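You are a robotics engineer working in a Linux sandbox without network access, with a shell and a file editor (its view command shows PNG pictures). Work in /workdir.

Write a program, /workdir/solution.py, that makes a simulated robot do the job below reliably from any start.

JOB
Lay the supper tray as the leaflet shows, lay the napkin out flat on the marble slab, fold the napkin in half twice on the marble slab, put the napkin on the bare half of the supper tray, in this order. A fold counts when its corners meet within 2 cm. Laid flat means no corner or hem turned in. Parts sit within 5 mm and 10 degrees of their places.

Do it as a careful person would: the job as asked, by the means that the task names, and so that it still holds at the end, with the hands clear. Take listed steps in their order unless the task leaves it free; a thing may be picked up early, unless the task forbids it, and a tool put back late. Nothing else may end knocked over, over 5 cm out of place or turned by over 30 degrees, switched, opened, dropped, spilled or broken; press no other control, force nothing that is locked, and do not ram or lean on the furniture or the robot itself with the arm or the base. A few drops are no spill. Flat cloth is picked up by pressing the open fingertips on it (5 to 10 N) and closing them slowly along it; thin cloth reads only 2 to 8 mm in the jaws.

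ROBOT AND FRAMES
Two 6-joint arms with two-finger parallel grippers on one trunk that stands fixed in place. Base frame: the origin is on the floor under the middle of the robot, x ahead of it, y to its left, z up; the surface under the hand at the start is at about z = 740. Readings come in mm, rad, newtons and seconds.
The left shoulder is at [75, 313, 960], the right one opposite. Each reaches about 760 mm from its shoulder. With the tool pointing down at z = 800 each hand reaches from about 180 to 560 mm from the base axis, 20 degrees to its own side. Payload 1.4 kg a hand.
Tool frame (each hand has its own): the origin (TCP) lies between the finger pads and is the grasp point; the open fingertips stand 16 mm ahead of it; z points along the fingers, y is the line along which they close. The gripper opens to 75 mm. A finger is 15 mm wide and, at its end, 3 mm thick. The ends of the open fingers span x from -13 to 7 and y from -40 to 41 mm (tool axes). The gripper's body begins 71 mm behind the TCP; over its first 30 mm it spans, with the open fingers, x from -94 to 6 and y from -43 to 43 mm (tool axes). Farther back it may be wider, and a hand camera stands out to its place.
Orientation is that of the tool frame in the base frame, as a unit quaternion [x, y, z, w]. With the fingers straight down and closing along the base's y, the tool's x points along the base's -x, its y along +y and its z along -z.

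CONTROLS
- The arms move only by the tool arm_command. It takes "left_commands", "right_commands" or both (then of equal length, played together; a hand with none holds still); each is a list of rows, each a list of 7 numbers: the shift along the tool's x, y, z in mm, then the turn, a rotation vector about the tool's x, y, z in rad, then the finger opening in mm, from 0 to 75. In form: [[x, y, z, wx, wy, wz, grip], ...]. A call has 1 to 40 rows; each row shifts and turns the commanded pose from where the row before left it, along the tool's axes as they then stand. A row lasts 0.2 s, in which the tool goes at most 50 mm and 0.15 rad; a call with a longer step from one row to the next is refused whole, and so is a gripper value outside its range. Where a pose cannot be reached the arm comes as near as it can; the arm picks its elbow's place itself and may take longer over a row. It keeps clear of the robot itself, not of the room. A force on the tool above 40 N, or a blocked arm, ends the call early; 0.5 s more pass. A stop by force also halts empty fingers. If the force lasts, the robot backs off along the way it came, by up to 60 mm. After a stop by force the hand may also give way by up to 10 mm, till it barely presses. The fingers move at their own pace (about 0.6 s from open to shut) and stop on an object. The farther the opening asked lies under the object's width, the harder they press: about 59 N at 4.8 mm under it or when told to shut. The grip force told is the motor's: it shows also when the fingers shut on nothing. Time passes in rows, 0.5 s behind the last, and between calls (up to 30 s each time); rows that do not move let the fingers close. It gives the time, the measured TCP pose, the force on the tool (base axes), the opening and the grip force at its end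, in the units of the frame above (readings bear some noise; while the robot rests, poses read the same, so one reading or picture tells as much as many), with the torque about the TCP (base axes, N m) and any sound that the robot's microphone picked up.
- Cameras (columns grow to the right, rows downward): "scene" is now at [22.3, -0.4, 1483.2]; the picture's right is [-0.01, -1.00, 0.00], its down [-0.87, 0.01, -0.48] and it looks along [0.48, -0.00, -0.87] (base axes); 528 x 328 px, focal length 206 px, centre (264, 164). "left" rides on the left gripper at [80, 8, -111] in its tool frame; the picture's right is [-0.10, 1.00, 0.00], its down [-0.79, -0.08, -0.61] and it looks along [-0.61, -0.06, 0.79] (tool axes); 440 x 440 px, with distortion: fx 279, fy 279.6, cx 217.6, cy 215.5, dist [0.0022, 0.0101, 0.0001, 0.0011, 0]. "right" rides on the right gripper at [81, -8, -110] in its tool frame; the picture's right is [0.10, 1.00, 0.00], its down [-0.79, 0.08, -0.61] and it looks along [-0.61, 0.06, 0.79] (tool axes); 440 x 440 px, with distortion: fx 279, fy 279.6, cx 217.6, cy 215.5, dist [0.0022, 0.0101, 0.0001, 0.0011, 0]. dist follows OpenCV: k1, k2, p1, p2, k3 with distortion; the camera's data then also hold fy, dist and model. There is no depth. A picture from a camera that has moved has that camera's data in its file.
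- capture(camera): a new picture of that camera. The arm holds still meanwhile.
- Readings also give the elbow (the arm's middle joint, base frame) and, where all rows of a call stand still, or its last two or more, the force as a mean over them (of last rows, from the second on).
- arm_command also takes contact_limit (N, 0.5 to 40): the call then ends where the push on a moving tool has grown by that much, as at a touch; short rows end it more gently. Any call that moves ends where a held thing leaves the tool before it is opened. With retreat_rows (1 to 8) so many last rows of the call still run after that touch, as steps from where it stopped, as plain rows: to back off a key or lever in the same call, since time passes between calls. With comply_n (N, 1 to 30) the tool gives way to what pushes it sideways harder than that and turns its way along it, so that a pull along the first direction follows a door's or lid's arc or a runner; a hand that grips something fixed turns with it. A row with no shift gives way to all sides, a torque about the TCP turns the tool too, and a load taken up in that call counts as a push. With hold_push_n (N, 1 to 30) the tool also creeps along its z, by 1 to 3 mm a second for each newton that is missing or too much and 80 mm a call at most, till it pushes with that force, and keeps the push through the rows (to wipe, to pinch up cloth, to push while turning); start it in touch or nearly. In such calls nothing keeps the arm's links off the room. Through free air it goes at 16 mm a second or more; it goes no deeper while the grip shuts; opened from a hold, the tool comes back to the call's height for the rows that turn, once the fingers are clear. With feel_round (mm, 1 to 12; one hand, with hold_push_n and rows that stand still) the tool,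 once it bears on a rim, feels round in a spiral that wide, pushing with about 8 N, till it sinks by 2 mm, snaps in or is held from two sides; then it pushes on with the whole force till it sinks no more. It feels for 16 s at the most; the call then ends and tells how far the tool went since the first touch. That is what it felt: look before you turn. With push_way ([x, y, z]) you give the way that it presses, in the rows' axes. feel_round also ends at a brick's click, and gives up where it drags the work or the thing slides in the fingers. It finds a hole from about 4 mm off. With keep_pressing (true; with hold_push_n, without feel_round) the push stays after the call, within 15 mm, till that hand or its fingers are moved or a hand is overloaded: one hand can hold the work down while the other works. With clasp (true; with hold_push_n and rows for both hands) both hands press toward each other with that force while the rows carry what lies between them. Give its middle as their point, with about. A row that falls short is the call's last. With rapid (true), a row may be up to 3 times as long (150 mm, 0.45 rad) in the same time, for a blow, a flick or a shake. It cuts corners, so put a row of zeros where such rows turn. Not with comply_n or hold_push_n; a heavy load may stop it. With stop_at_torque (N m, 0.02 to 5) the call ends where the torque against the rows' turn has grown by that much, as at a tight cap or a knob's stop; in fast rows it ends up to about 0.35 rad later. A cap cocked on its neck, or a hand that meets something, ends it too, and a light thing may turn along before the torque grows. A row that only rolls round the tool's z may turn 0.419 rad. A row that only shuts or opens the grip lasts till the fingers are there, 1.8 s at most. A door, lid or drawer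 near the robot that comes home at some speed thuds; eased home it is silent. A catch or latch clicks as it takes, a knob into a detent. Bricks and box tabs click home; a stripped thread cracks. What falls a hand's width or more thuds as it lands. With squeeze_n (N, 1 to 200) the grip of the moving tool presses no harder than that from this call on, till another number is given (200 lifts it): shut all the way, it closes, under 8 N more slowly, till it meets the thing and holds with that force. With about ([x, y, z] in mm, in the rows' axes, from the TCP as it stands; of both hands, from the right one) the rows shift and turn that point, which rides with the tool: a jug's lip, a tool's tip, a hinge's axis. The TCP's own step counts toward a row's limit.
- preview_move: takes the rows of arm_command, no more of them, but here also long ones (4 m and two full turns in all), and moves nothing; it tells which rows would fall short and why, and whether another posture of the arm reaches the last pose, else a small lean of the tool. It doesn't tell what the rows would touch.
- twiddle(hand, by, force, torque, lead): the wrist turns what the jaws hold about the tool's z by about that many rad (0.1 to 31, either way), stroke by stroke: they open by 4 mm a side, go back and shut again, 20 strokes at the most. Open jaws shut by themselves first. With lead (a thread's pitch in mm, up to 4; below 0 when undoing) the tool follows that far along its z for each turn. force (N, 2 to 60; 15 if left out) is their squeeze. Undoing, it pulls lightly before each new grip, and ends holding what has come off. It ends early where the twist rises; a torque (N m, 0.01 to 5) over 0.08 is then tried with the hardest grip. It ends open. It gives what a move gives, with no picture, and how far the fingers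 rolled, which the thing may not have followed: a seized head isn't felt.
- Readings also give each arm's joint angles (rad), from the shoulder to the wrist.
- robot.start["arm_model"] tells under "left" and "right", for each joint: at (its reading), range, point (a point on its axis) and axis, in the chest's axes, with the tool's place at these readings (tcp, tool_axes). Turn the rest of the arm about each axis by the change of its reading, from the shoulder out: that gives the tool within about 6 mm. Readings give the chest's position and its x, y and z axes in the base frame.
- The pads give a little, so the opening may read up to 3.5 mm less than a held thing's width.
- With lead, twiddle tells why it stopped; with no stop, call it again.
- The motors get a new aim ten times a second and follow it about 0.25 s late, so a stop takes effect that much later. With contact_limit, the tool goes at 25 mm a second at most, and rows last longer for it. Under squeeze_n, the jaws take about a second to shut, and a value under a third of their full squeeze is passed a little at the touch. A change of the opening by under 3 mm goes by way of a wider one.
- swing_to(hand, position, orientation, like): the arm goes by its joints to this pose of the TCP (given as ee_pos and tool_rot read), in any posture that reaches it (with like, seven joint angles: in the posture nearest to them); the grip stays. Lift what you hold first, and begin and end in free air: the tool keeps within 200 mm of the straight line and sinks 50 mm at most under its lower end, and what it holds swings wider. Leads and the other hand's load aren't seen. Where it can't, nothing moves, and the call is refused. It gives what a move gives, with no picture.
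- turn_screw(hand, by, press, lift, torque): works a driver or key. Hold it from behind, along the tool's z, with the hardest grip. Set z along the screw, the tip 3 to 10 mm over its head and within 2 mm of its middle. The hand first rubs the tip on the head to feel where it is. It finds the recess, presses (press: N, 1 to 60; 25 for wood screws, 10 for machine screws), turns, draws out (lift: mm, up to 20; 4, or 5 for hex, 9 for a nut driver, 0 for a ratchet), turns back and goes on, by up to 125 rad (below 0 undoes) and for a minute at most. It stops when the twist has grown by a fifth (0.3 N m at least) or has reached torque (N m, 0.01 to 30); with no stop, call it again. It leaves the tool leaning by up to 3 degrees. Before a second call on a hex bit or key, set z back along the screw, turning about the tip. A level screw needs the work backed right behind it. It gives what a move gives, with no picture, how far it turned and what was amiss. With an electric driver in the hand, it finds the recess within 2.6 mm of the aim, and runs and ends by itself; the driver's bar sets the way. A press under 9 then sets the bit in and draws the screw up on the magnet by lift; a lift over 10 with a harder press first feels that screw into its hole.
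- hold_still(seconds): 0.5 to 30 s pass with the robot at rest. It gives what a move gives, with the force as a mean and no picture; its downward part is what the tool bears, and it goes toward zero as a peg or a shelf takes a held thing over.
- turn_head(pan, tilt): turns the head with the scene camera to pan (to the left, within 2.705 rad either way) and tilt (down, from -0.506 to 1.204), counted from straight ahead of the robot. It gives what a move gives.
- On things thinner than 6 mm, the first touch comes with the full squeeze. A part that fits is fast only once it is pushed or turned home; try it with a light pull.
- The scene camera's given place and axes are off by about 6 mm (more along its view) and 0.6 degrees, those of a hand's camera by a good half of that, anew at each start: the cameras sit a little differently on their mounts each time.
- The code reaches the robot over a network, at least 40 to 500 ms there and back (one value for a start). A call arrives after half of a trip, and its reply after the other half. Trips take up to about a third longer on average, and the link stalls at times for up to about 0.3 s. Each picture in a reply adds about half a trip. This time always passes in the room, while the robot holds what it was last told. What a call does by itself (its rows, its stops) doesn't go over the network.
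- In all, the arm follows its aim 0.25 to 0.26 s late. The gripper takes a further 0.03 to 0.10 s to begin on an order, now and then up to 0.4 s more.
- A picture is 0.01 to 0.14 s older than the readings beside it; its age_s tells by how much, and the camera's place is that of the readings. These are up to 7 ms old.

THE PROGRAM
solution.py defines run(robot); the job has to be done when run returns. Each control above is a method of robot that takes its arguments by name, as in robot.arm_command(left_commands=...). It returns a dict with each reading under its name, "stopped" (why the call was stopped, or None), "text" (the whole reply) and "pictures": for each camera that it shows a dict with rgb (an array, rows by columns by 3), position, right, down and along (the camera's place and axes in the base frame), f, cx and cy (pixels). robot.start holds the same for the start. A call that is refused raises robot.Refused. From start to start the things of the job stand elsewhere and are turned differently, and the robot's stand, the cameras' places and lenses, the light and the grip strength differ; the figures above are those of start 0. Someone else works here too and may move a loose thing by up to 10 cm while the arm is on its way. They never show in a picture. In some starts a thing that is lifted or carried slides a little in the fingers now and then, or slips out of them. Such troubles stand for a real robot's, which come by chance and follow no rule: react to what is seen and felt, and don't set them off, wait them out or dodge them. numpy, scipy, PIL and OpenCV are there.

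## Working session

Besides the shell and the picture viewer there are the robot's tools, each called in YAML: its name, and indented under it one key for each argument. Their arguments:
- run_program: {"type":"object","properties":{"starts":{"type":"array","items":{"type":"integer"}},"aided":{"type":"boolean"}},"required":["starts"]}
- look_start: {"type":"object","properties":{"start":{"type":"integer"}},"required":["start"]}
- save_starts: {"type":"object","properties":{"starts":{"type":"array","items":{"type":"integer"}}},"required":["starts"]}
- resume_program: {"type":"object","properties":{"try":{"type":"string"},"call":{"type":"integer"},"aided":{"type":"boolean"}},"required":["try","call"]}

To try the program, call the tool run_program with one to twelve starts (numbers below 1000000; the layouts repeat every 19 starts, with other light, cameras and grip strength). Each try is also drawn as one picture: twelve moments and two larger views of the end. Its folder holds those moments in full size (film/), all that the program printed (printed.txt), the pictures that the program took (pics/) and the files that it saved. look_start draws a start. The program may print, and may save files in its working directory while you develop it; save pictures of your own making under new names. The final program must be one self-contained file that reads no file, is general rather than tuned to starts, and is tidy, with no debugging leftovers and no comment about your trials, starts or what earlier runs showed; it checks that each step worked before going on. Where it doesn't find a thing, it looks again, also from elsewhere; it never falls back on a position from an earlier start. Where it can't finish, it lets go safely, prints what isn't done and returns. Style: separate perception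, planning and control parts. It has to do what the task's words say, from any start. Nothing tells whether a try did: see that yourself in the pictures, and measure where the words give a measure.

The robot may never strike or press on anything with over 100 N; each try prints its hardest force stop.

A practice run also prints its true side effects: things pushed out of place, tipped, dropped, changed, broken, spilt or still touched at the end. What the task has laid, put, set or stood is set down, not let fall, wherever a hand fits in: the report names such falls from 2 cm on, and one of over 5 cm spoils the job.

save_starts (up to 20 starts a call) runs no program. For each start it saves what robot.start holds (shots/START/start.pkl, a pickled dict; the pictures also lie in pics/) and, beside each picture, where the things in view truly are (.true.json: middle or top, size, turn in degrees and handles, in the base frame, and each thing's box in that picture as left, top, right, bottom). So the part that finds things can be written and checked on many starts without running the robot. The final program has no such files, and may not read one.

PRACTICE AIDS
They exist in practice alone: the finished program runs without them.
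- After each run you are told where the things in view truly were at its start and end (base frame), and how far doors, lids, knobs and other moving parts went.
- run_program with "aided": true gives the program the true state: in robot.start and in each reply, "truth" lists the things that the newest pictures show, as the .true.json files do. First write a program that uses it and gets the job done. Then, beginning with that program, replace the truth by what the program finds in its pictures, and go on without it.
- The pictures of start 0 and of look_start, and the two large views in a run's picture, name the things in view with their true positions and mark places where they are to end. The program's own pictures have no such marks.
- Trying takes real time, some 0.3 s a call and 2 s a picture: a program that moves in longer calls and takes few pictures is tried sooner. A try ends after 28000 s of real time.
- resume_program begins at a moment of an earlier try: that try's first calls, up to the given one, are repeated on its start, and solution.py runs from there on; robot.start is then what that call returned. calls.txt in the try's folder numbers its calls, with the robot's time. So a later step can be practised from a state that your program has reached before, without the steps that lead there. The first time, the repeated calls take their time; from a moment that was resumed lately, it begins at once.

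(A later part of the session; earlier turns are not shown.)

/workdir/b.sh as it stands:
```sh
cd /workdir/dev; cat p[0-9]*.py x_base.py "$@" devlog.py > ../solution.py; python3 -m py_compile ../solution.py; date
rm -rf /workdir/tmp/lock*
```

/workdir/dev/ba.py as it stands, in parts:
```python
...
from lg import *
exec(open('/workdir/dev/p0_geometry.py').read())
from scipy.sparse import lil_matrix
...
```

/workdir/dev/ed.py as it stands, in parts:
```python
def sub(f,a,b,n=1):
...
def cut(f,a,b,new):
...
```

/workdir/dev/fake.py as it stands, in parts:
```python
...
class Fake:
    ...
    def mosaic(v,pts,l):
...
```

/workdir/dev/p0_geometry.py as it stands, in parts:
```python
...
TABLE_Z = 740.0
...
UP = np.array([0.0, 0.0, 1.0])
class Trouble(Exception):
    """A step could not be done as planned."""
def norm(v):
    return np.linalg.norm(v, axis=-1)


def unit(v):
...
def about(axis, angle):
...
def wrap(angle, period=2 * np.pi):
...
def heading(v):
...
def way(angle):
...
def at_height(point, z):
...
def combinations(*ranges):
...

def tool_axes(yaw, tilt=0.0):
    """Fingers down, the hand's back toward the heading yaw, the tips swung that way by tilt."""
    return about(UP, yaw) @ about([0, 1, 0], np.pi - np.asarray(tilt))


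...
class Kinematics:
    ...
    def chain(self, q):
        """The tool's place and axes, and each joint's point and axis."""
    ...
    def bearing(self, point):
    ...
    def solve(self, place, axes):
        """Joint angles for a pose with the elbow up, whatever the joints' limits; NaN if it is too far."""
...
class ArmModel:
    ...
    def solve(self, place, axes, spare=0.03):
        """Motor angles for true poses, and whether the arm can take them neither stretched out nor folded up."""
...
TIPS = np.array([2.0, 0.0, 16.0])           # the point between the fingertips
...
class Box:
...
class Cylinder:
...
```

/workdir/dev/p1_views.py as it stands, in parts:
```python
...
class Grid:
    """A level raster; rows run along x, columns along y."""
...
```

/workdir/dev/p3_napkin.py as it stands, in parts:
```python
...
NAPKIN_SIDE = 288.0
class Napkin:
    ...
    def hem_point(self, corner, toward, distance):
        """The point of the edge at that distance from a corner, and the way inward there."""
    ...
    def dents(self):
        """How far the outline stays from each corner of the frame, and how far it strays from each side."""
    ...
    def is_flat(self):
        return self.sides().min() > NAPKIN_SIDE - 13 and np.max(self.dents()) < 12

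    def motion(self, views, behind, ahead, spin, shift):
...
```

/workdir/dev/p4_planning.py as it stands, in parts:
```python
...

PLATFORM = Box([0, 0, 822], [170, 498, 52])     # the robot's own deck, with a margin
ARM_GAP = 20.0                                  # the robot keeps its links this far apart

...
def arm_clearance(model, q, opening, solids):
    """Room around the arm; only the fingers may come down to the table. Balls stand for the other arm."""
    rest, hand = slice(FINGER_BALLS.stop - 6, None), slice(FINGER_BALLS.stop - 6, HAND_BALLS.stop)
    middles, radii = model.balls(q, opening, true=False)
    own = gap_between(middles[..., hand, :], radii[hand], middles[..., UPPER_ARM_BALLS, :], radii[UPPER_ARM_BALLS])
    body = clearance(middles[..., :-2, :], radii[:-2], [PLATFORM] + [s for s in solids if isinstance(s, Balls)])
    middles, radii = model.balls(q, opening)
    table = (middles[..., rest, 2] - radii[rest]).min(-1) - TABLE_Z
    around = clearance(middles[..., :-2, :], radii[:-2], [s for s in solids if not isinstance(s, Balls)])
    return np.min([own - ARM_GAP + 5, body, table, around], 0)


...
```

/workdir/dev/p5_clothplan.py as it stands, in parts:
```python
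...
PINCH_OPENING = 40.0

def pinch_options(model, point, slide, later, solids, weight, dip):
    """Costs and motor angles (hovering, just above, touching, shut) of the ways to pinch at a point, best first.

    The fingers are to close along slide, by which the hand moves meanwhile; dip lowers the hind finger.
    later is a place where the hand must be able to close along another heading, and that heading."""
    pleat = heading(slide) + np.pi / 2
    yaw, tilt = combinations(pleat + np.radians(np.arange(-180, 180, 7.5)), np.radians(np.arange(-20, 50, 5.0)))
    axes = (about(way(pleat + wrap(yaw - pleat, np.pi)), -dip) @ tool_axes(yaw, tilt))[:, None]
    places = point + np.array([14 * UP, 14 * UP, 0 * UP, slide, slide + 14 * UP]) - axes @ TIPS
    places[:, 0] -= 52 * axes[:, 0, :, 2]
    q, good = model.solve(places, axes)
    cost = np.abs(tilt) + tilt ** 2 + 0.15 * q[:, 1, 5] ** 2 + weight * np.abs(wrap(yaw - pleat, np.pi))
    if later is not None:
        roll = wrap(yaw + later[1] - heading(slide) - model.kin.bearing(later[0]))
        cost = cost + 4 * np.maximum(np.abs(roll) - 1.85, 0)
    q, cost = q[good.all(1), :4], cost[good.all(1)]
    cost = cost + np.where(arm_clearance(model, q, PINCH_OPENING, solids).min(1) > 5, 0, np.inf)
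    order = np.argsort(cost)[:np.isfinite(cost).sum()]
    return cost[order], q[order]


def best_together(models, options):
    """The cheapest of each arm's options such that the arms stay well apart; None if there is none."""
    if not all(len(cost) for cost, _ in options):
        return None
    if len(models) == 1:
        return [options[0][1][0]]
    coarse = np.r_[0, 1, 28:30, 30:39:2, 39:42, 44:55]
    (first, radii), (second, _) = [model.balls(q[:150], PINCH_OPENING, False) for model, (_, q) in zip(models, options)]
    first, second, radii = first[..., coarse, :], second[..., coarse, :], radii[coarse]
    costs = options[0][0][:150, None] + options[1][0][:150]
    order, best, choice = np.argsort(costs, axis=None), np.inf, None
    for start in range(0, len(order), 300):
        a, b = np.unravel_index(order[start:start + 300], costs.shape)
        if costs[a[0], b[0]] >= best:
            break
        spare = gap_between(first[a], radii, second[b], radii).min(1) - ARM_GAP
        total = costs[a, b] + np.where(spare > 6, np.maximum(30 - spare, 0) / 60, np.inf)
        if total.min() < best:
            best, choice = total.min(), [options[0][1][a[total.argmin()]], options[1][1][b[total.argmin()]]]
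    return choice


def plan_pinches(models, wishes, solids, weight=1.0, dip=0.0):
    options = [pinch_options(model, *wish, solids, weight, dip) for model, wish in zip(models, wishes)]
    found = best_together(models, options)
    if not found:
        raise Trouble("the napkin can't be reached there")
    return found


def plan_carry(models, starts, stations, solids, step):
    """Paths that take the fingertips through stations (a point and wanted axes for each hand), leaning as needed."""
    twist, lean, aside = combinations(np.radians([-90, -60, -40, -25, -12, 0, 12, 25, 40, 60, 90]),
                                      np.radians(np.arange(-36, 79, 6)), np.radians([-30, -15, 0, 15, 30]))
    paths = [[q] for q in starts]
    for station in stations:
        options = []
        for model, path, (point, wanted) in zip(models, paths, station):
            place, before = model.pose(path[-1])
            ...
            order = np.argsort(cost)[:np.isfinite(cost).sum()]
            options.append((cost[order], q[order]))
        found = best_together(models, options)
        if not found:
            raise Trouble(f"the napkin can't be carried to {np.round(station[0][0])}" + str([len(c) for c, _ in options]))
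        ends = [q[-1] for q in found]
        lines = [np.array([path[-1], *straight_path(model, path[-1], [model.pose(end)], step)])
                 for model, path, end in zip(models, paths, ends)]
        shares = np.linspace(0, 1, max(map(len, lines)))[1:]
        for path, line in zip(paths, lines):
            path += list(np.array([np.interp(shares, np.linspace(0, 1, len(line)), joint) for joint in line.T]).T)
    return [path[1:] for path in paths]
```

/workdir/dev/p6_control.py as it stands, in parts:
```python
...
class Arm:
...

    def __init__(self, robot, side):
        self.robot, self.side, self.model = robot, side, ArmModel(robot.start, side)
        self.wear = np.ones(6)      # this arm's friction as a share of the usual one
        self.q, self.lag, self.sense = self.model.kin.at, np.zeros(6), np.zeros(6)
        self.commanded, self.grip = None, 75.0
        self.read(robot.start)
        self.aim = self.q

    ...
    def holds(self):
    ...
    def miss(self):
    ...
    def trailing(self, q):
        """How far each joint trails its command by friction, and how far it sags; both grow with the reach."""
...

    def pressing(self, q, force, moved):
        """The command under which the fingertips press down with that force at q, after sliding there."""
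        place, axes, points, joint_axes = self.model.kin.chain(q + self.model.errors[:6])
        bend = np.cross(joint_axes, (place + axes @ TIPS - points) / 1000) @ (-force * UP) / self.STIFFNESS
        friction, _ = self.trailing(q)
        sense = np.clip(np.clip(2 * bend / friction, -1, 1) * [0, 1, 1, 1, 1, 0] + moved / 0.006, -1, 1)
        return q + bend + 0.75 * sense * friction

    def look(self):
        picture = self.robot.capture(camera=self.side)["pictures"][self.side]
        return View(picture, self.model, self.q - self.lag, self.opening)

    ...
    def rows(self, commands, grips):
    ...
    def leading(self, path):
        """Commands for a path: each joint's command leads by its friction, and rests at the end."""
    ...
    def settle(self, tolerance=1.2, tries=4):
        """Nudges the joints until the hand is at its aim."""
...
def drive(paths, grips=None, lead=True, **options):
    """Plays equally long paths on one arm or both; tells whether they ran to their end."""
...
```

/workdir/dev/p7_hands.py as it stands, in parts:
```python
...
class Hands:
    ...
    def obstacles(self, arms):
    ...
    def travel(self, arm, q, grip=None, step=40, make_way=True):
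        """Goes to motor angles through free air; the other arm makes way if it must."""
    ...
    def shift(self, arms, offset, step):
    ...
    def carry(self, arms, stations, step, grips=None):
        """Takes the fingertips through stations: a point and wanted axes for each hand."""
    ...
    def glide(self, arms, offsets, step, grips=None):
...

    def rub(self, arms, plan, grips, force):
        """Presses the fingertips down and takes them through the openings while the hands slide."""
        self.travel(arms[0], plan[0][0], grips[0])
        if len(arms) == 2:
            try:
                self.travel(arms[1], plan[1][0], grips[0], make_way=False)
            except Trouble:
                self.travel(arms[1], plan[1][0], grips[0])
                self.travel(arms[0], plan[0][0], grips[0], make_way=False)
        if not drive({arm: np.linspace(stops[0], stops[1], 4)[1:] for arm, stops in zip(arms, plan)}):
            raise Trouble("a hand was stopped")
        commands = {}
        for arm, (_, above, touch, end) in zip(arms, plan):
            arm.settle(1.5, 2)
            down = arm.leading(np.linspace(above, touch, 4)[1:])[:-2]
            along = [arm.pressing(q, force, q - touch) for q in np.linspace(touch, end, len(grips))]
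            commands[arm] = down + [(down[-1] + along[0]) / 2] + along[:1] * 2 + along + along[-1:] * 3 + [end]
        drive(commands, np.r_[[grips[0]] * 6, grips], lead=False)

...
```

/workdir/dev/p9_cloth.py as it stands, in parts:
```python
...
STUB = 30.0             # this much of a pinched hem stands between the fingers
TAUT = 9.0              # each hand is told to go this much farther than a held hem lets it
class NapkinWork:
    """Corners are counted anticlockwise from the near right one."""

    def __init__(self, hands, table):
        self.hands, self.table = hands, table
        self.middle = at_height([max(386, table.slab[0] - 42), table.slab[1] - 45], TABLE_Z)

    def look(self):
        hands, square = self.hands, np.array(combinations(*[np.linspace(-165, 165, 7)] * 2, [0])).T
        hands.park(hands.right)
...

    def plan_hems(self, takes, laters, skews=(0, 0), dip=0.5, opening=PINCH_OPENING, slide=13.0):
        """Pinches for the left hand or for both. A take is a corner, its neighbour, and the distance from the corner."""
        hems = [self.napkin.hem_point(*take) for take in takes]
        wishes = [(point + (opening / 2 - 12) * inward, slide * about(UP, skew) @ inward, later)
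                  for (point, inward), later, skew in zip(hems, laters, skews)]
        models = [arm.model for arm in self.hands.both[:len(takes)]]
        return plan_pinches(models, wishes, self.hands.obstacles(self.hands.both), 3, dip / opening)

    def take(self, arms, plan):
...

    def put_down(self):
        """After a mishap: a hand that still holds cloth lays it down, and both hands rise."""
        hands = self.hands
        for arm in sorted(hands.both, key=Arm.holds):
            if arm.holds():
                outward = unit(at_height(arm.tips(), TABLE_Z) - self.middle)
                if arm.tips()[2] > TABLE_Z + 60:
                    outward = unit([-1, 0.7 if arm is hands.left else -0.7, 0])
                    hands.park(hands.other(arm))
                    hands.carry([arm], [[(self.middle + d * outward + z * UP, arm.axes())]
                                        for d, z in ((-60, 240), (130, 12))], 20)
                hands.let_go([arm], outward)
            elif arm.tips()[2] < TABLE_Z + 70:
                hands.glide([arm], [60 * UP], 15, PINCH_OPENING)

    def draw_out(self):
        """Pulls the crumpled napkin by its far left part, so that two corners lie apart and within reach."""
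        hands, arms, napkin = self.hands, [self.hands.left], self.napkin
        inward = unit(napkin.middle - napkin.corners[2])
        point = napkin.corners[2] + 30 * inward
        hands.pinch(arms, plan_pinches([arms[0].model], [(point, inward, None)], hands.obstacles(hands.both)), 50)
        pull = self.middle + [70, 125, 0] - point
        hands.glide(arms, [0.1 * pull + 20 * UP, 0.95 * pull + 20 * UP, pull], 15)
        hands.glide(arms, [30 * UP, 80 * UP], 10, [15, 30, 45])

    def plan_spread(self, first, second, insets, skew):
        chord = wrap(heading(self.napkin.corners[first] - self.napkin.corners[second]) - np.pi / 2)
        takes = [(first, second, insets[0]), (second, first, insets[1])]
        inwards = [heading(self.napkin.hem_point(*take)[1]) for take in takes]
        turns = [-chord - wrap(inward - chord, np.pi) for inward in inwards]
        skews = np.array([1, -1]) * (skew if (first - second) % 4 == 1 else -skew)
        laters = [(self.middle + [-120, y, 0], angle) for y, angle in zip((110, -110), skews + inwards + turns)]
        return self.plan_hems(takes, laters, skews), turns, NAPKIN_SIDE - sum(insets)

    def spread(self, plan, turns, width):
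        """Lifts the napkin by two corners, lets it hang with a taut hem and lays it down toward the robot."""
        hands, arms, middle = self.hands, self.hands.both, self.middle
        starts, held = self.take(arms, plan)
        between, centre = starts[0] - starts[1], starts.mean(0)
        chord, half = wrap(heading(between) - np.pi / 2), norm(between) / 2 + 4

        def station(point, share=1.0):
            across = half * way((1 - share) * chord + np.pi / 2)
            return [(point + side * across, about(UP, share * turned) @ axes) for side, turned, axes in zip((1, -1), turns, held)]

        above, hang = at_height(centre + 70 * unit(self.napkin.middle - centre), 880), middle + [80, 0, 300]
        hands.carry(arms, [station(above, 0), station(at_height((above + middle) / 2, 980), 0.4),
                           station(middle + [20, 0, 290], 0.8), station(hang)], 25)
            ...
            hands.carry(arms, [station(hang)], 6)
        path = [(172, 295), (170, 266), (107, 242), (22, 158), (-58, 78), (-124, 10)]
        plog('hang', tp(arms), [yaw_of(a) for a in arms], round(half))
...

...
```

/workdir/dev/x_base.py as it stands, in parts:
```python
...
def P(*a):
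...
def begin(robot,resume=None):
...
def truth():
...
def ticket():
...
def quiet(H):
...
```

View /workdir/tmp/a.png

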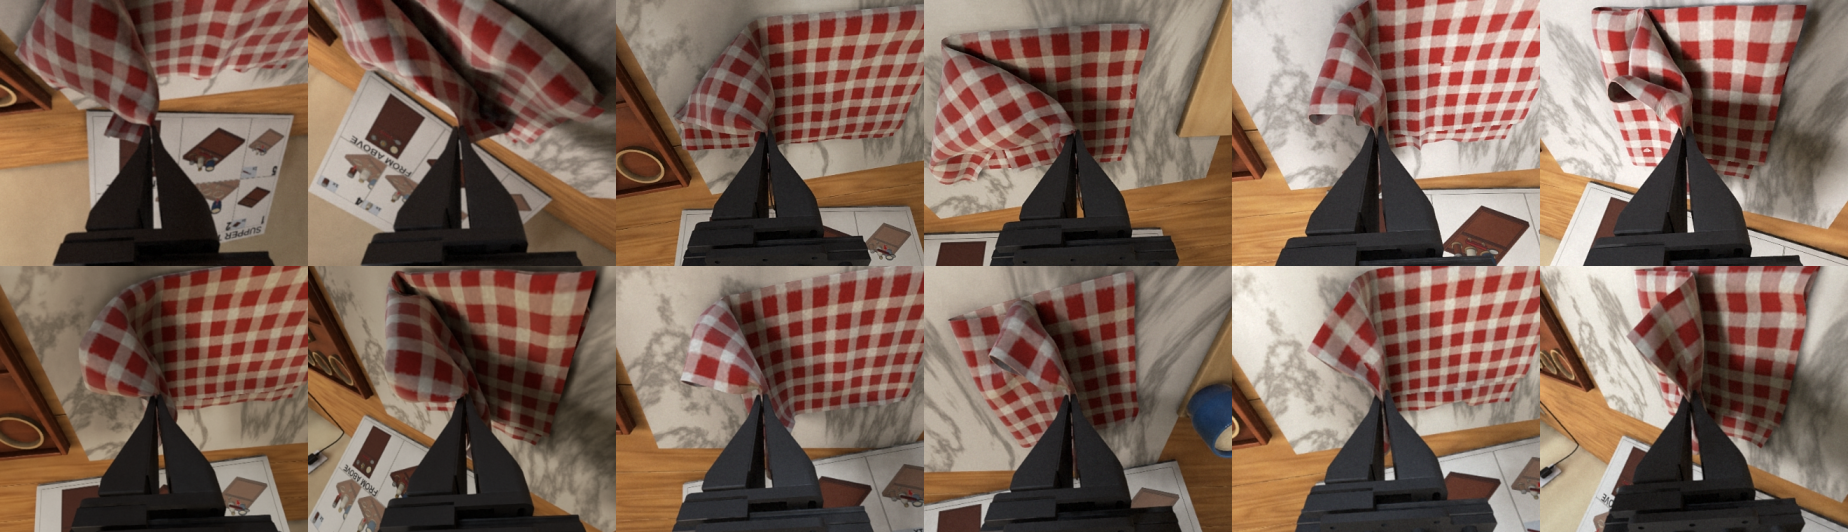

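```bash
cd /workdir && cat dev/ed.py dev/fake.py && cat > tmp/e.py <<'E'
import sys;sys.path.insert(0,'dev')
from ed import *
sub('p4_planning.py','''PLATFORM = Box([0, 0, 822], [170, 498, 52])     # the robot's own deck, with a margin
ARM_GAP = 20.0                                  # the robot keeps its links this far apart''','''BODY = [Box([0, 0, 822], [175, 498, 56]), Box([0, 0, 1200], [75, 75, 400])]    # the robot's deck and mast, with a margin
ARM_GAP = 20.0      # the robot keeps its links this far apart''')
sub('p4_planning.py','[PLATFORM] + [s','BODY + [s')
cut('p5_clothplan.py','def pinch_options','def best_together','''def pinch_track(opening=PINCH_OPENING, slide=13.0, dip=0.5):
    """A track has rows of: the hand's way ahead, its rise, the lean that lowers the hind finger, and the opening."""
    return np.array([[0, 0, dip / opening, opening], [slide, 0, dip / opening, 0]])


STROKE = np.array([[0, 0, 0.05, 0], [9, 0, 0.05, 10], [45, 0, 0.05, 70]])
SCOOP = np.array([[0, 0, 0.03, 0], [11, 0, 0.03, 17], [21, 6, 0.3, 38], [31, 6, 0.22, 55], [41, 1, 0.04, 73]])


def touch_options(model, point, ahead, later, track, solids, weight):
    """Costs and motor angles (hovering, just above, along the track) of the ways to touch at a point, best first.

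    The fingers are to move along ahead. later is a place where they must be able to move along another heading,
    and that heading."""
    pleat = heading(ahead) + np.pi / 2
    yaw, tilt = combinations(pleat + np.radians(np.arange(-180, 180, 7.5)), np.radians(np.arange(-20, 50, 5.0)))
    stops = np.vstack([track[0], track[0], track, track[-1]])
    stops[[0, 1, -1], 1] += 14
    axes = about(way(pleat + wrap(yaw - pleat, np.pi))[:, None], -stops[:, 2]) @ tool_axes(yaw, tilt)[:, None]
    places = point + stops[:, :2] @ [ahead, UP] - axes @ TIPS
    places[:, 0] -= 52 * axes[:, 0, :, 2]
    q, good = model.solve(places, axes)
    cost = np.abs(tilt) + tilt ** 2 + 0.15 * q[:, 1, 5] ** 2 + weight * np.abs(wrap(yaw - pleat, np.pi))
    if later is not None:
        roll = wrap(yaw + later[1] - heading(ahead) - model.kin.bearing(later[0]))
        cost = cost + 4 * np.maximum(np.abs(roll) - 1.85, 0)
    q, cost = q[good.all(1), :-1], cost[good.all(1)]
    room = np.min([arm_clearance(model, q[:, k], opening, solids) for k, opening in enumerate(stops[:-1, 3])], 0)
    order = np.argsort(np.where(room > 5, cost, np.inf))[:(room > 5).sum()]
    return cost[order], q[order]


''')
cut('p5_clothplan.py','def plan_pinches','def plan_carry','''def plan_touches(models, wishes, track, solids, weight=3.0):
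    """Each arm's motor angles, and the openings, for wishes of a point, a way ahead and a later need."""
    found = best_together(models, [touch_options(model, *wish, track, solids, weight) for model, wish in zip(models, wishes)])
    if not found:
        raise Trouble("the napkin can't be reached there")
    return found, track[:, 3]


''')
sub('p5_clothplan.py','''        shares = np.linspace(0, 1, max(map(len, lines)))[1:]
        for path, line in zip(paths, lines):
            path += list(np.array([np.interp(shares, np.linspace(0, 1, len(line)), joint) for joint in line.T]).T)''','''        for path, line in zip(paths, lines):
            path += list(resample(line, np.arange(len(line)), max(map(len, lines)))[1:])''')
sub('p0_geometry.py','def tool_axes','''def resample(rows, marks, count):
    """So many rows, evenly spaced by their rising marks."""
    return np.array([np.interp(np.linspace(marks[0], marks[-1], count), marks, column) for column in rows.T]).T


def tool_axes''')
cut('p7_hands.py','    def rub(',None,'''    def plan_touches(self, arms, wishes, track, weight=3.0):
        return plan_touches([arm.model for arm in arms], wishes, track, self.obstacles(self.both), weight)

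    def rub(self, arms, plan, force):
        """Presses the fingertips down and takes them along a planned track."""
        stops, openings = plan
        grips = np.linspace(openings[0], openings[-1], int(np.ptp(openings) / 4.5) + 3)
        self.travel(arms[0], stops[0][0], grips[0])
        if len(arms) == 2:
            try:
                self.travel(arms[1], stops[1][0], grips[0], make_way=False)
            except Trouble:
                self.travel(arms[1], stops[1][0], grips[0])
                self.travel(arms[0], stops[0][0], grips[0], make_way=False)
        if not drive({arm: np.linspace(q[0], q[1], 4)[1:] for arm, q in zip(arms, stops)}):
            raise Trouble("a hand was stopped")
        commands = {}
        for arm, q in zip(arms, stops):
            arm.settle(1.5, 2)
            down = arm.leading(np.linspace(q[1], q[2], 4)[1:])[:-2]
            along = arm.pressing(resample(q[2:], np.abs(openings - openings[0]), len(grips)), force)
            commands[arm] = down + [(down[-1] + along[0]) / 2] + along[:1] * 2 + along + along[-1:] * 3 + [q[-1]]
        drive(commands, np.r_[[grips[0]] * 6, grips], lead=False)

    def pinch(self, arms, plan, force=8.0):
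        """Gives where the fingertips hold the cloth, and their axes."""
        self.rub(arms, plan, force)
        self.shift(arms, 12 * UP, 6)
        if not all(arm.holds() for arm in arms):
            raise Trouble("the fingers closed on nothing")
        return at_height([arm.tips() for arm in arms], TABLE_Z), [arm.axes() for arm in arms]

    def let_go(self, arms, ahead, height=9.0, length=40.0, pull=0.0):
        """Pulls on, opens and sweeps the held hem forward with the hind finger, so that it falls flat."""
        held = [(at_height(arm.tips(), TABLE_Z + height + 13 * abs(arm.axes()[2, 1])), arm.axes()) for arm in arms]
        for distances, grips in (([15], [0] * int(pull / 4) + [7, 14, 20, 26]), ([26, length], 26)):
            for arm in arms:
                arm.settle(2.5, 2)
            self.carry(arms, [[(point + (pull + d) * ahead, axes) for point, axes in held] for d in distances], 4, grips)
        self.glide(arms, [25 * UP, 60 * UP - 25 * ahead], 12)

    def smooth(self, arms, wishes, track=STROKE):
        """One fingertip pins the cloth while the other strokes away from it and lays over what stands up."""
        self.rub(arms, self.plan_touches(arms, [(*wish, None) for wish in wishes], track, 6), 5)
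        self.glide(arms, [20 * UP, 55 * UP - 20 * wishes[0][1]], 12)
''')
cut('p6_control.py','    def pressing','    def look','''    def pressing(self, path, force):
        """Commands under which the fingertips slide along a path and press down with that force."""
        commands, moved = [], np.zeros(6)
        for before, q in zip([path[0], *path], path):
            place, axes, points, joint_axes = self.model.kin.chain(q + self.model.errors[:6])
            bend = np.cross(joint_axes, (place + axes @ TIPS - points) / 1000) @ (-force * UP) / self.STIFFNESS
            friction, moved = self.trailing(q)[0], np.clip(moved + (q - before) / 0.006, -2, 2)
            sense = np.clip(np.clip(2 * bend / friction, -1, 1) * [0, 1, 1, 1, 1, 0] + moved, -1, 1)
            commands.append(q + bend + 0.75 * sense * friction)
        return commands

''')
sub('p3_napkin.py','''        return self.sides().min() > NAPKIN_SIDE - 13 and np.max(self.dents()) < 12
''','''        return self.area > 0.93 * NAPKIN_SIDE ** 2 and self.sides().min() > NAPKIN_SIDE - 24

    def still_lies(self, view, corner):
        """Whether the view shows cloth where that corner lay."""
        patch = self.frame()[corner] + 30 * unit(self.middle - self.frame()[corner])
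        red, seen = mosaic([view], Grid(patch - 20, patch + 20, 2).points(), lambda view: view.redness)
        return seen.mean() > 0.3 and (red[seen] > 0.5).mean() > 0.1
''')
cut('p9_cloth.py','    def __init__','    def look','''    def __init__(self, hands, table):
        self.hands, self.table = hands, table
        left = min(table.slab[1] + 15, table.free_until - 168, 285)
        self.middle = at_height([max(402, table.slab[0] - 42), max(left, table.slab[1] - 45)], TABLE_Z)

''')
cut('p9_cloth.py','    def plan_hems','    def put_down','''    def plan_hems(self, takes, laters, track=pinch_track()):
        """Pinches for the left hand or for both. A take is a corner, its neighbour, and the distance from the corner."""
        hems = [self.napkin.hem_point(*take) for take in takes]
        wishes = [(point + (track[0, 3] / 2 - 12) * inward, inward, later) for (point, inward), later in zip(hems, laters)]
        return self.hands.plan_touches(self.hands.both[:len(takes)], wishes, track)

''')
sub('p9_cloth.py','''plan_pinches([arms[0].model], [(point, inward, None)], hands.obstacles(hands.both)), 50)''','''hands.plan_touches(arms, [(point, inward, None)], pinch_track(50, 1, 0), 1))''')
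cut('p9_cloth.py','    def plan_spread','    def spread','''    def plan_spread(self, first, second, insets):
        chord = wrap(heading(self.napkin.corners[first] - self.napkin.corners[second]) - np.pi / 2)
        takes = [(first, second, insets[0]), (second, first, insets[1])]
        inwards = np.array([heading(self.napkin.hem_point(*take)[1]) for take in takes])
        turns = -chord - wrap(inwards - chord, np.pi)
        laters = [(self.middle + [-120, y, 0], angle) for y, angle in zip((110, -110), inwards + turns)]
        return self.plan_hems(takes, laters), turns, NAPKIN_SIDE - sum(insets)

''')
sub('p9_cloth.py','starts, held = self.take(arms, plan)','starts, held = hands.pinch(arms, plan)')
cut('p9_cloth.py',"        path = [(172, 295)",None,'''        path = [(168, 295), (166, 266), (105, 242), (22, 158), (-58, 78), (-122, 10)]
        hands.carry(arms, [station(middle + [x, 0, z]) for x, z in path], 15)
        hands.let_go(arms, way(np.pi), length=37)

    def turn_hem_out(self):
        """Both hands scoop the near hem outward, where it has fallen back over the cloth."""
        hems = [self.napkin.hem_point(*take) for take in ((3, 0, 40), (0, 3, 40))]
        depths = np.clip((NAPKIN_SIDE - self.napkin.sides()[[2, 0]]) / 2 + 24, 36, 50)
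        self.hands.smooth(self.hands.both, [(point + depth * inward, -inward) for (point, inward), depth in zip(hems, depths)], SCOOP)

    def stroke(self, point, outward):
        """Strokes with the nearer hand, or with the other if that one can't."""
        for arm in sorted(self.hands.both, key=lambda arm: norm(point - arm.model.kin.base)):
            try:
                return self.hands.smooth([arm], [(point, outward)])
            except Trouble as trouble:
                P("TROUBLE stroke", trouble)
                self.put_down()

    def iron_corner(self, corner, depth=48):
        frame = self.napkin.frame()
        outward = unit(unit(frame[corner] - frame[corner - 1]) + unit(frame[corner] - frame[(corner + 1) % 4]))
        self.stroke(frame[corner] - depth * outward, outward)

    def lay_flat(self):
        steps = []
        while not self.look().is_flat():
            if len(steps) == 9:
                raise Trouble("the napkin doesn't lie flat")
            right, far, left, near = self.napkin.sides() / NAPKIN_SIDE
            if not steps or self.napkin.area < 0.3 * NAPKIN_SIDE ** 2:
                steps.append(self.draw_out)
            elif min(far, near) > 0.92 and 0.76 < min(right, left) < 0.92 and steps[-2:] != [self.turn_hem_out] * 2:
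                steps.append(self.turn_hem_out)
            else:
                steps.append(self.spread)
            self.attempt(steps[-1])
        for corner in np.flatnonzero(self.napkin.dents()[0] > 7):
            self.iron_corner(corner)

    def attempt(self, step):
        try:
            step()
            return True
        except Trouble as trouble:
            P("TROUBLE", trouble)
            self.put_down()
            return False

    def choose_spread(self):
        napkin = self.napkin
        crumpled = napkin.area < 0.6 * NAPKIN_SIDE ** 2
        for first, second in [(3, 0), (1, 0), (0, 1)] if crumpled else [(1, 0), (0, 1), (3, 0)]:
            try:
                return self.plan_spread(first, second, (32 if crumpled else 12, 12))
            except Trouble:
                continue
        raise Trouble("no two corners are within reach")

    def fold(self, arms, takes, height, dip, beyond, aside=0.0, lean=0.0):
        """Takes an edge over to the opposite one, and follows that one if it slides meanwhile."""
        hands, frame = self.hands, self.napkin.frame()
        a, b, _ = takes[0]
        edge, target = frame[[a, b]], frame[[(2 * a - b) % 4, (a + 2) % 4]]
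        ahead, across = unit(target.sum(0) - edge.sum(0)), unit(edge[0] - edge[1])
        starts, held = hands.pinch(arms, self.plan_hems(takes, [(end, heading(ahead)) for end in target], pinch_track(dip=dip)))
        held = [about(UP, wrap(heading(ahead) - heading(axes[:, 1]), np.pi)) @ axes for axes in held]
        sides = np.linspace(1, -1, len(arms))[:, None] * (len(arms) - 1)

        def go(ends, forward, *path, step=10):
            hands.carry(arms, [[(end + d * forward + z * UP, about(np.cross(UP, forward), share * lean) @ axes)
                                for end, axes in zip(ends, held)] for d, z, share in path], step)

        def watch(*motion):
            tips, views = np.array([arm.tips() + arm.miss() for arm in arms]), [arm.look() for arm in arms]
            return views, self.napkin.motion(views, tips[(tips @ ahead).argmax()], ahead, *motion)

        def landing(spin, shift):
            first, second = (target - np.outer(stubs, ahead)) @ spin.T + shift
            return (first + second) / 2 + (sides * half + aside) * unit(first - second), spin @ ahead

        go(starts + TAUT * sides * across, ahead, (0, 25, 0), (30, 62, 0), (80, 85, 0))
        views, motion = watch(np.eye(3), np.zeros(3))
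        if len(arms) == 1 and self.napkin.still_lies(views[0], a):
            go(starts, ahead, (30, 50, 0), (0, height + 1, 0))
            hands.let_go(arms, -ahead, height)
            raise Trouble("a layer of the napkin stayed behind")
        stubs = np.clip(STUB - 6 - 0.7 * (target @ motion[0].T + motion[1] - target) @ ahead, STUB - 2, STUB + 12)
        half = norm(arms[0].tips() + arms[0].miss() - arms[-1].tips() - arms[-1].miss()) / 2 + 2
        free = NAPKIN_SIDE / 2 - STUB
        go(*landing(*motion), (4 - free, free - 6, 0.1), (-0.55 * free, 0.78 * free, 0.4), (-0.27 * free, 0.43 * free, 0.8))
        ends, forward = landing(*watch(*motion)[1])
        go(ends, forward, (-16, height + 12, 1), (-10, height + 2, 1), step=6)
        hands.let_go(arms, forward, height, 44, 10 + beyond)

    def move_to_tray(self, opening, diagonal):
        hands, arms, frame = self.hands, [self.hands.left], self.napkin.frame()
        point, inward = self.napkin.hem_point(0, 1, norm(frame[1] - frame[0]) / 2)
        ahead, reach = way(-np.pi / 2), NAPKIN_SIDE / 4
        if diagonal:
            point, inward, ahead, reach = frame[0], unit(frame[2] - frame[0]), way(-0.75 * np.pi), 1.41 * reach
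        wish = point + (opening / 2 - 11) * inward, inward, (self.table.bare, heading(-ahead))
        (start,), (held,) = hands.pinch(arms, hands.plan_touches(arms, [wish], pinch_track(opening, opening / 2, 2)), 10)
        held = about(UP, wrap(heading(-ahead) - heading(inward))) @ held
        goal = at_height(self.table.bare + (reach - opening + 28) * ahead, TABLE_Z)
        hands.solids.pop("tray")
        path = [start + [0, -20, 40], goal - 55 * ahead + [0, 140, 46], goal - 55 * ahead + 46 * UP, goal + 20 * UP]
        hands.carry(arms, [[(point, held)] for point in path], 12)
        hands.let_go(arms, ahead, 22, 27)
''')
sub('p9_cloth.py','''    def spread(self, plan, turns, width):
        """Lifts the napkin by two corners, lets it hang with a taut hem and lays it down toward the robot."""
        hands, arms, middle = self.hands, self.hands.both, self.middle
''','''    def spread(self):
        """Lifts the napkin by two corners, lets it hang with a taut hem and lays it down toward the robot."""
        hands, arms, middle = self.hands, self.hands.both, self.middle
        plan, turns, width = self.choose_spread()
''')
E
python3 tmp/e.py
cat > dev/x_cloth.py <<'E'

class Tb: pass
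def run(robot):
    n=ticket();H=begin(robot);T=Tb();tray=np.array(truth()['supper tray']['centre']);T.slab=at_height(tray+[15,330,0],740);T.bare=tray+[-64,0,0];P('variant',n)
    H.solids=dict(tray=Box(tray,[170,115,12]),cup=Cylinder(at_height(tray+[132,68,0],748),UP,55,28),bottle=Cylinder(at_height(tray+[132,0,0],748),UP,80,19),leaflet=Box(T.slab+[310,0,130],[5,330,150],about([0,1,0],.47)))
    T.free_until=truth()['serving board']['centre'][1]-92
    T.tray=H.solids['tray'];W=NapkinWork(H,T)
    W.lay_flat();W.look();P('STAGE flat')
    W.attempt(lambda:W.fold(H.both,[(3,0,20),(0,3,20)],9,.5,(2,11)[n%2]));W.look();P('STAGE fold1')
    p,i=W.napkin.hem_point(1,2,144);W.stroke(p+52*i+UP,-i)
    for _ in range(3):
        w=W.look().sides()[0];share=(.5,.41)[n//6]
        if W.attempt(lambda:W.fold([H.left],[(1,0,w*share)],11,(1.8,3)[n//2%2],(6,15)[n//3%2],6+(.5-share)*w,.4)): break
    W.look();P('STAGE fold2')
    for d in (80,25):
        p,i=W.napkin.hem_point(2,3,d);o=unit(-i+(d<50)*.6*np.cross(UP,i));W.stroke(p-52*o/(o@-i)+3*UP,o)
    W.look();P('STAGE ironed')
    W.attempt(lambda:W.move_to_tray(*((50,0),(75,0),(50,1),(70,1))[n%4]))
    W.middle=at_height(T.bare,748);W.table.slab=W.middle;W.look();P('STAGE tray')
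    for d in (70,115):
        p,i=W.napkin.hem_point(0,1,d);W.stroke(p+9*i+12*UP,i)
    p,i=W.napkin.hem_point(2,3,30);W.stroke(p+62*i+12*UP,-i)
    W.look();P('STAGE end');quiet(H)
E
sh b.sh x_cloth.py; OMP_NUM_THREADS=1 python3 dev/fake.py 2 8 10 17 2>&1 | tail -30 | cut -c1-200; rm -rf tmp/lock*
```

```text
def sub(f,a,b,n=1):
    f='/workdir/dev/'+f;s=open(f).read();assert a in s,(f,a);open(f,'w').write(s.replace(a,b,n))
def cut(f,a,b,new):
    f='/workdir/dev/'+f;s=open(f).read();i=s.index(a);j=s.index(b,i) if b else len(s);open(f,'w').write(s[:i]+new+s[j:])
# kinematic stand-in for dry runs of the planning code
import sys,pickle,json,glob,numpy as np,os
sys.path.insert(0,'/workdir');import solution as S
from scipy.spatial.transform import Rotation
class Fake:
    class Refused(Exception):pass
    def __init__(s,n):
        s.start=pickle.load(open(f'/workdir/shots/{n}/start.pkl','rb'))
        s.start['truth']=sum([json.load(open(f))['things'] for f in glob.glob(f'/workdir/shots/{n}/pics/*.true.json')],[])
        s.k={h:S.Kinematics(s.start,h) for h in('left','right')};s.p={h:s.k[h].pose(s.k[h].at) for h in s.k};s.r=dict(s.start);s.t=0
    def rep(s):
        for h in s.k: s.r[h+'_joint angles']=np.insert(s.k[h].solve(*s.p[h]),2,0)
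        return dict(s.r,pictures={})
    def swing_to(s,hand,position,orientation,like=None): s.p[hand]=np.array(position),Rotation.from_quat(orientation).as_matrix();return s.rep()
    def arm_command(s,**kw):
        for h in s.k:
            for r in kw.get(h+'_commands',[]):
                p,R=s.p[h];s.p[h]=p+R@r[:3],R@S.turn(r[3:6]);s.r[h+'_opening']=max(r[6],1.5*(p[2]<770 or s.r[h+'_opening']==1.5))
        return s.rep()
    def capture(s,camera): return s.start
    def hold_still(s,seconds): return s.rep()
S.Calibration.solve=lambda s:0;S.Calibration.add=lambda s,v:0
import cv2
ST=[0]
for nm in('draw_out','spread','fold','move_to_tray'): S.after(S.NapkinWork,nm,lambda *a:ST.__setitem__(0,ST[0]+1))
S.Napkin.motion=lambda s,*a:(np.eye(3),np.zeros(3))
def look(s,old=S.NapkinWork.look):
    m=s.middle[:2]-[6,0];sl=s.table.slab[:2];h=144;S.truth()['napkin']['lies_open']=1
    sq=lambda a,b,c,d:m+np.array([[a,c],[b,c],[b,d],[a,d]])
    poly=[sl+np.array([[-68,-119],[60,-20],[35,75],[-150,40],[-150,-20],[-125,-80]]),m+np.array([[-20,-90],[120,30],[125,170],[-70,140],[-75,0]]),sq(-h,h,-h,110),sq(-h,h,-h,h),sq(0,h,-h,h),sq(0,h,0,h),sq(-72,72,-72,72)][ST[0]]
    def mosaic(v,pts,l):
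        im=np.zeros(pts.shape[:2],'f4');cv2.fillPoly(im,[np.int32(poly-pts[0,0,:2])[:,::-1].copy()],1);return im,im>-1
    S.mosaic=mosaic;return old(s)
S.NapkinWork.look=look
os.chdir('/workdir/tmp')
for n in sys.argv[1:]:
    ST[0]=0;open('out.txt','w');S.run(Fake(int(n)));t=open('out.txt').read();print(n,[l.split(')] [')[0].replace('1.5, ','').replace('pinch ','') for l in t.split('\n') if ' pinch ' in l or 'TROUB' in l],t[t.find('Traceback'):][-900:])
os.system('rm -rf /workdir/tmp/lock*')
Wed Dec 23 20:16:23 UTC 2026
    ~~~~~~~~^^^^^^^^^^^^^^^^^^^^^^^^^^^^
  File "/workdir/solution.py", line 1003, in travel
    path = free_path(arm.model, arm.aim, q, self.room(arm, opening), step)
  File "/workdir/solution.py", line 665, in free_path
    raise Trouble("the goal of a move is taken up")
solution.Trouble: the goal of a move is taken up


CRASH Trouble('the goal of a move is taken up')
real time 0 cpu 1
17 [] last):
  File "/workdir/solution.py", line 1396, in run
    try: _run(w)
         ~~~~^^^
  File "/workdir/solution.py", line 1351, in run
    n=ticket();H=begin(robot);T=Tb();tray=np.array(truth()['supper tray']['centre']);T.slab=at_height(tray+[15,330,0],740);T.bare=tray+[-64,0,0];P('variant',n)
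                 ~~~~~^^^^^^^
  File "/workdir/solution.py", line 1304, in begin
    H=Hands(robot);survey(H);return H
                   ~~~~~~^^^
  File "/workdir/solution.py", line 1297, in survey
    H.travel(a,H.polar(a,*ps[:5]),ps[5]); W.append(a.look()); cal.add(W[-1])
    ~~~~~~~~^^^^^^^^^^^^^^^^^^^^^^^^^^^^
  File "/workdir/solution.py", line 1003, in travel
    path = free_path(arm.model, arm.aim, q, self.room(arm, opening), step)
  File "/workdir/solution.py", line 665, in free_path
    raise Trouble("the goal of a move is taken up")
solution.Trouble: the goal of a move is taken up
```

```bash
cd /workdir && sed -i 's/\[75, 75, 400\]/[45, 55, 400]/' dev/p4_planning.py && sed -i "s/for nm in('draw_out','spread','fold','move_to_tray')/S.Napkin.still_lies=lambda *a:False\nfor nm in('draw_out','spread','fold','move_to_tray')/" dev/fake.py; sh b.sh x_cloth.py; OMP_NUM_THREADS=1 python3 dev/fake.py 2 8 10 17 8 8 8 2>&1 | tail -30 | cut -c1-400; rm -rf tmp/lock*
```

```text
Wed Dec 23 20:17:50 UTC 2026
real time 19 cpu 18
2 ['48 [(-38, 0', '63 [(88, 0), (98, 35', '95 [(7, 15), (60, 15', '127 [(89, 0), (90, 5', '168 [(29, -4', '206 [(0, 0'] 

real time 17 cpu 35
8 ['48 [(-38, 0', '63 [(88, -9), (120, 10', '95 [(-22, 20), (-22, -9', '125 [(-90, 5), (90, 5', '164 [(0, 10', '202 [(0, 0'] 

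real time 17 cpu 52
10 ['48 [(-38, 0', '63 [(88, -4), (120, 20', '95 [(-22, 20), (-22, -9', '127 [(90, 0), (90, 5', '168 [(0, 0', '206 [(-44, 0'] 

real time 17 cpu 69
17 ['48 [(-38, 0', '63 [(88, -9), (120, 10', '95 [(-22, 20), (-22, -9', '127 [(90, 0), (90, 5', '166 [(0, 5', '204 [(-44, 0'] 

real time 17 cpu 85
8 ['48 [(-38, 0', '63 [(88, -9), (120, 10', '95 [(-22, 20), (-22, -9', '125 [(-90, 5), (90, 5', '164 [(0, 10', '202 [(0, 0'] 

real time 16 cpu 102
8 ['48 [(-38, 0', '63 [(88, -9), (120, 10', '95 [(-22, 20), (-22, -9', '125 [(-90, 5), (90, 5', '164 [(0, 10', '202 [(0, 0'] 

real time 14 cpu 116
8 ['48 [(-38, 0', '63 [(88, -9), (120, 10', '95 [(-22, 20), (-22, -9', '125 [(-90, 5), (90, 5', '164 [(0, 15', '202 [(-45, 0'] 
```

```bash
cd /workdir && sed -i 's/np.where(room > 5, cost, np.inf))\[:(room > 5).sum()\]/np.where(room > 3, cost, np.inf))[:(room > 3).sum()]/' dev/p5_clothplan.py; sh b.sh x_cloth.py; OMP_NUM_THREADS=1 python3 dev/fake.py 2 3 2>&1 | tail -30 | cut -c1-400; rm -rf tmp/lock*
```

```text
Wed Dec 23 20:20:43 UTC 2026
real time 18 cpu 18
2 ['48 [(-38, 0', '63 [(88, 0), (98, 35', '95 [(0, 15), (60, 20', '127 [(89, 0), (90, 5', '168 [(14, -4', '206 [(0, 0'] 

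real time 16 cpu 34
3 ['48 [(-38, 0', '63 [(88, 0), (105, 35', '95 [(0, 15), (60, 20', '127 [(90, 0), (90, 5', '166 [(15, -4', '204 [(0, 0'] 
```

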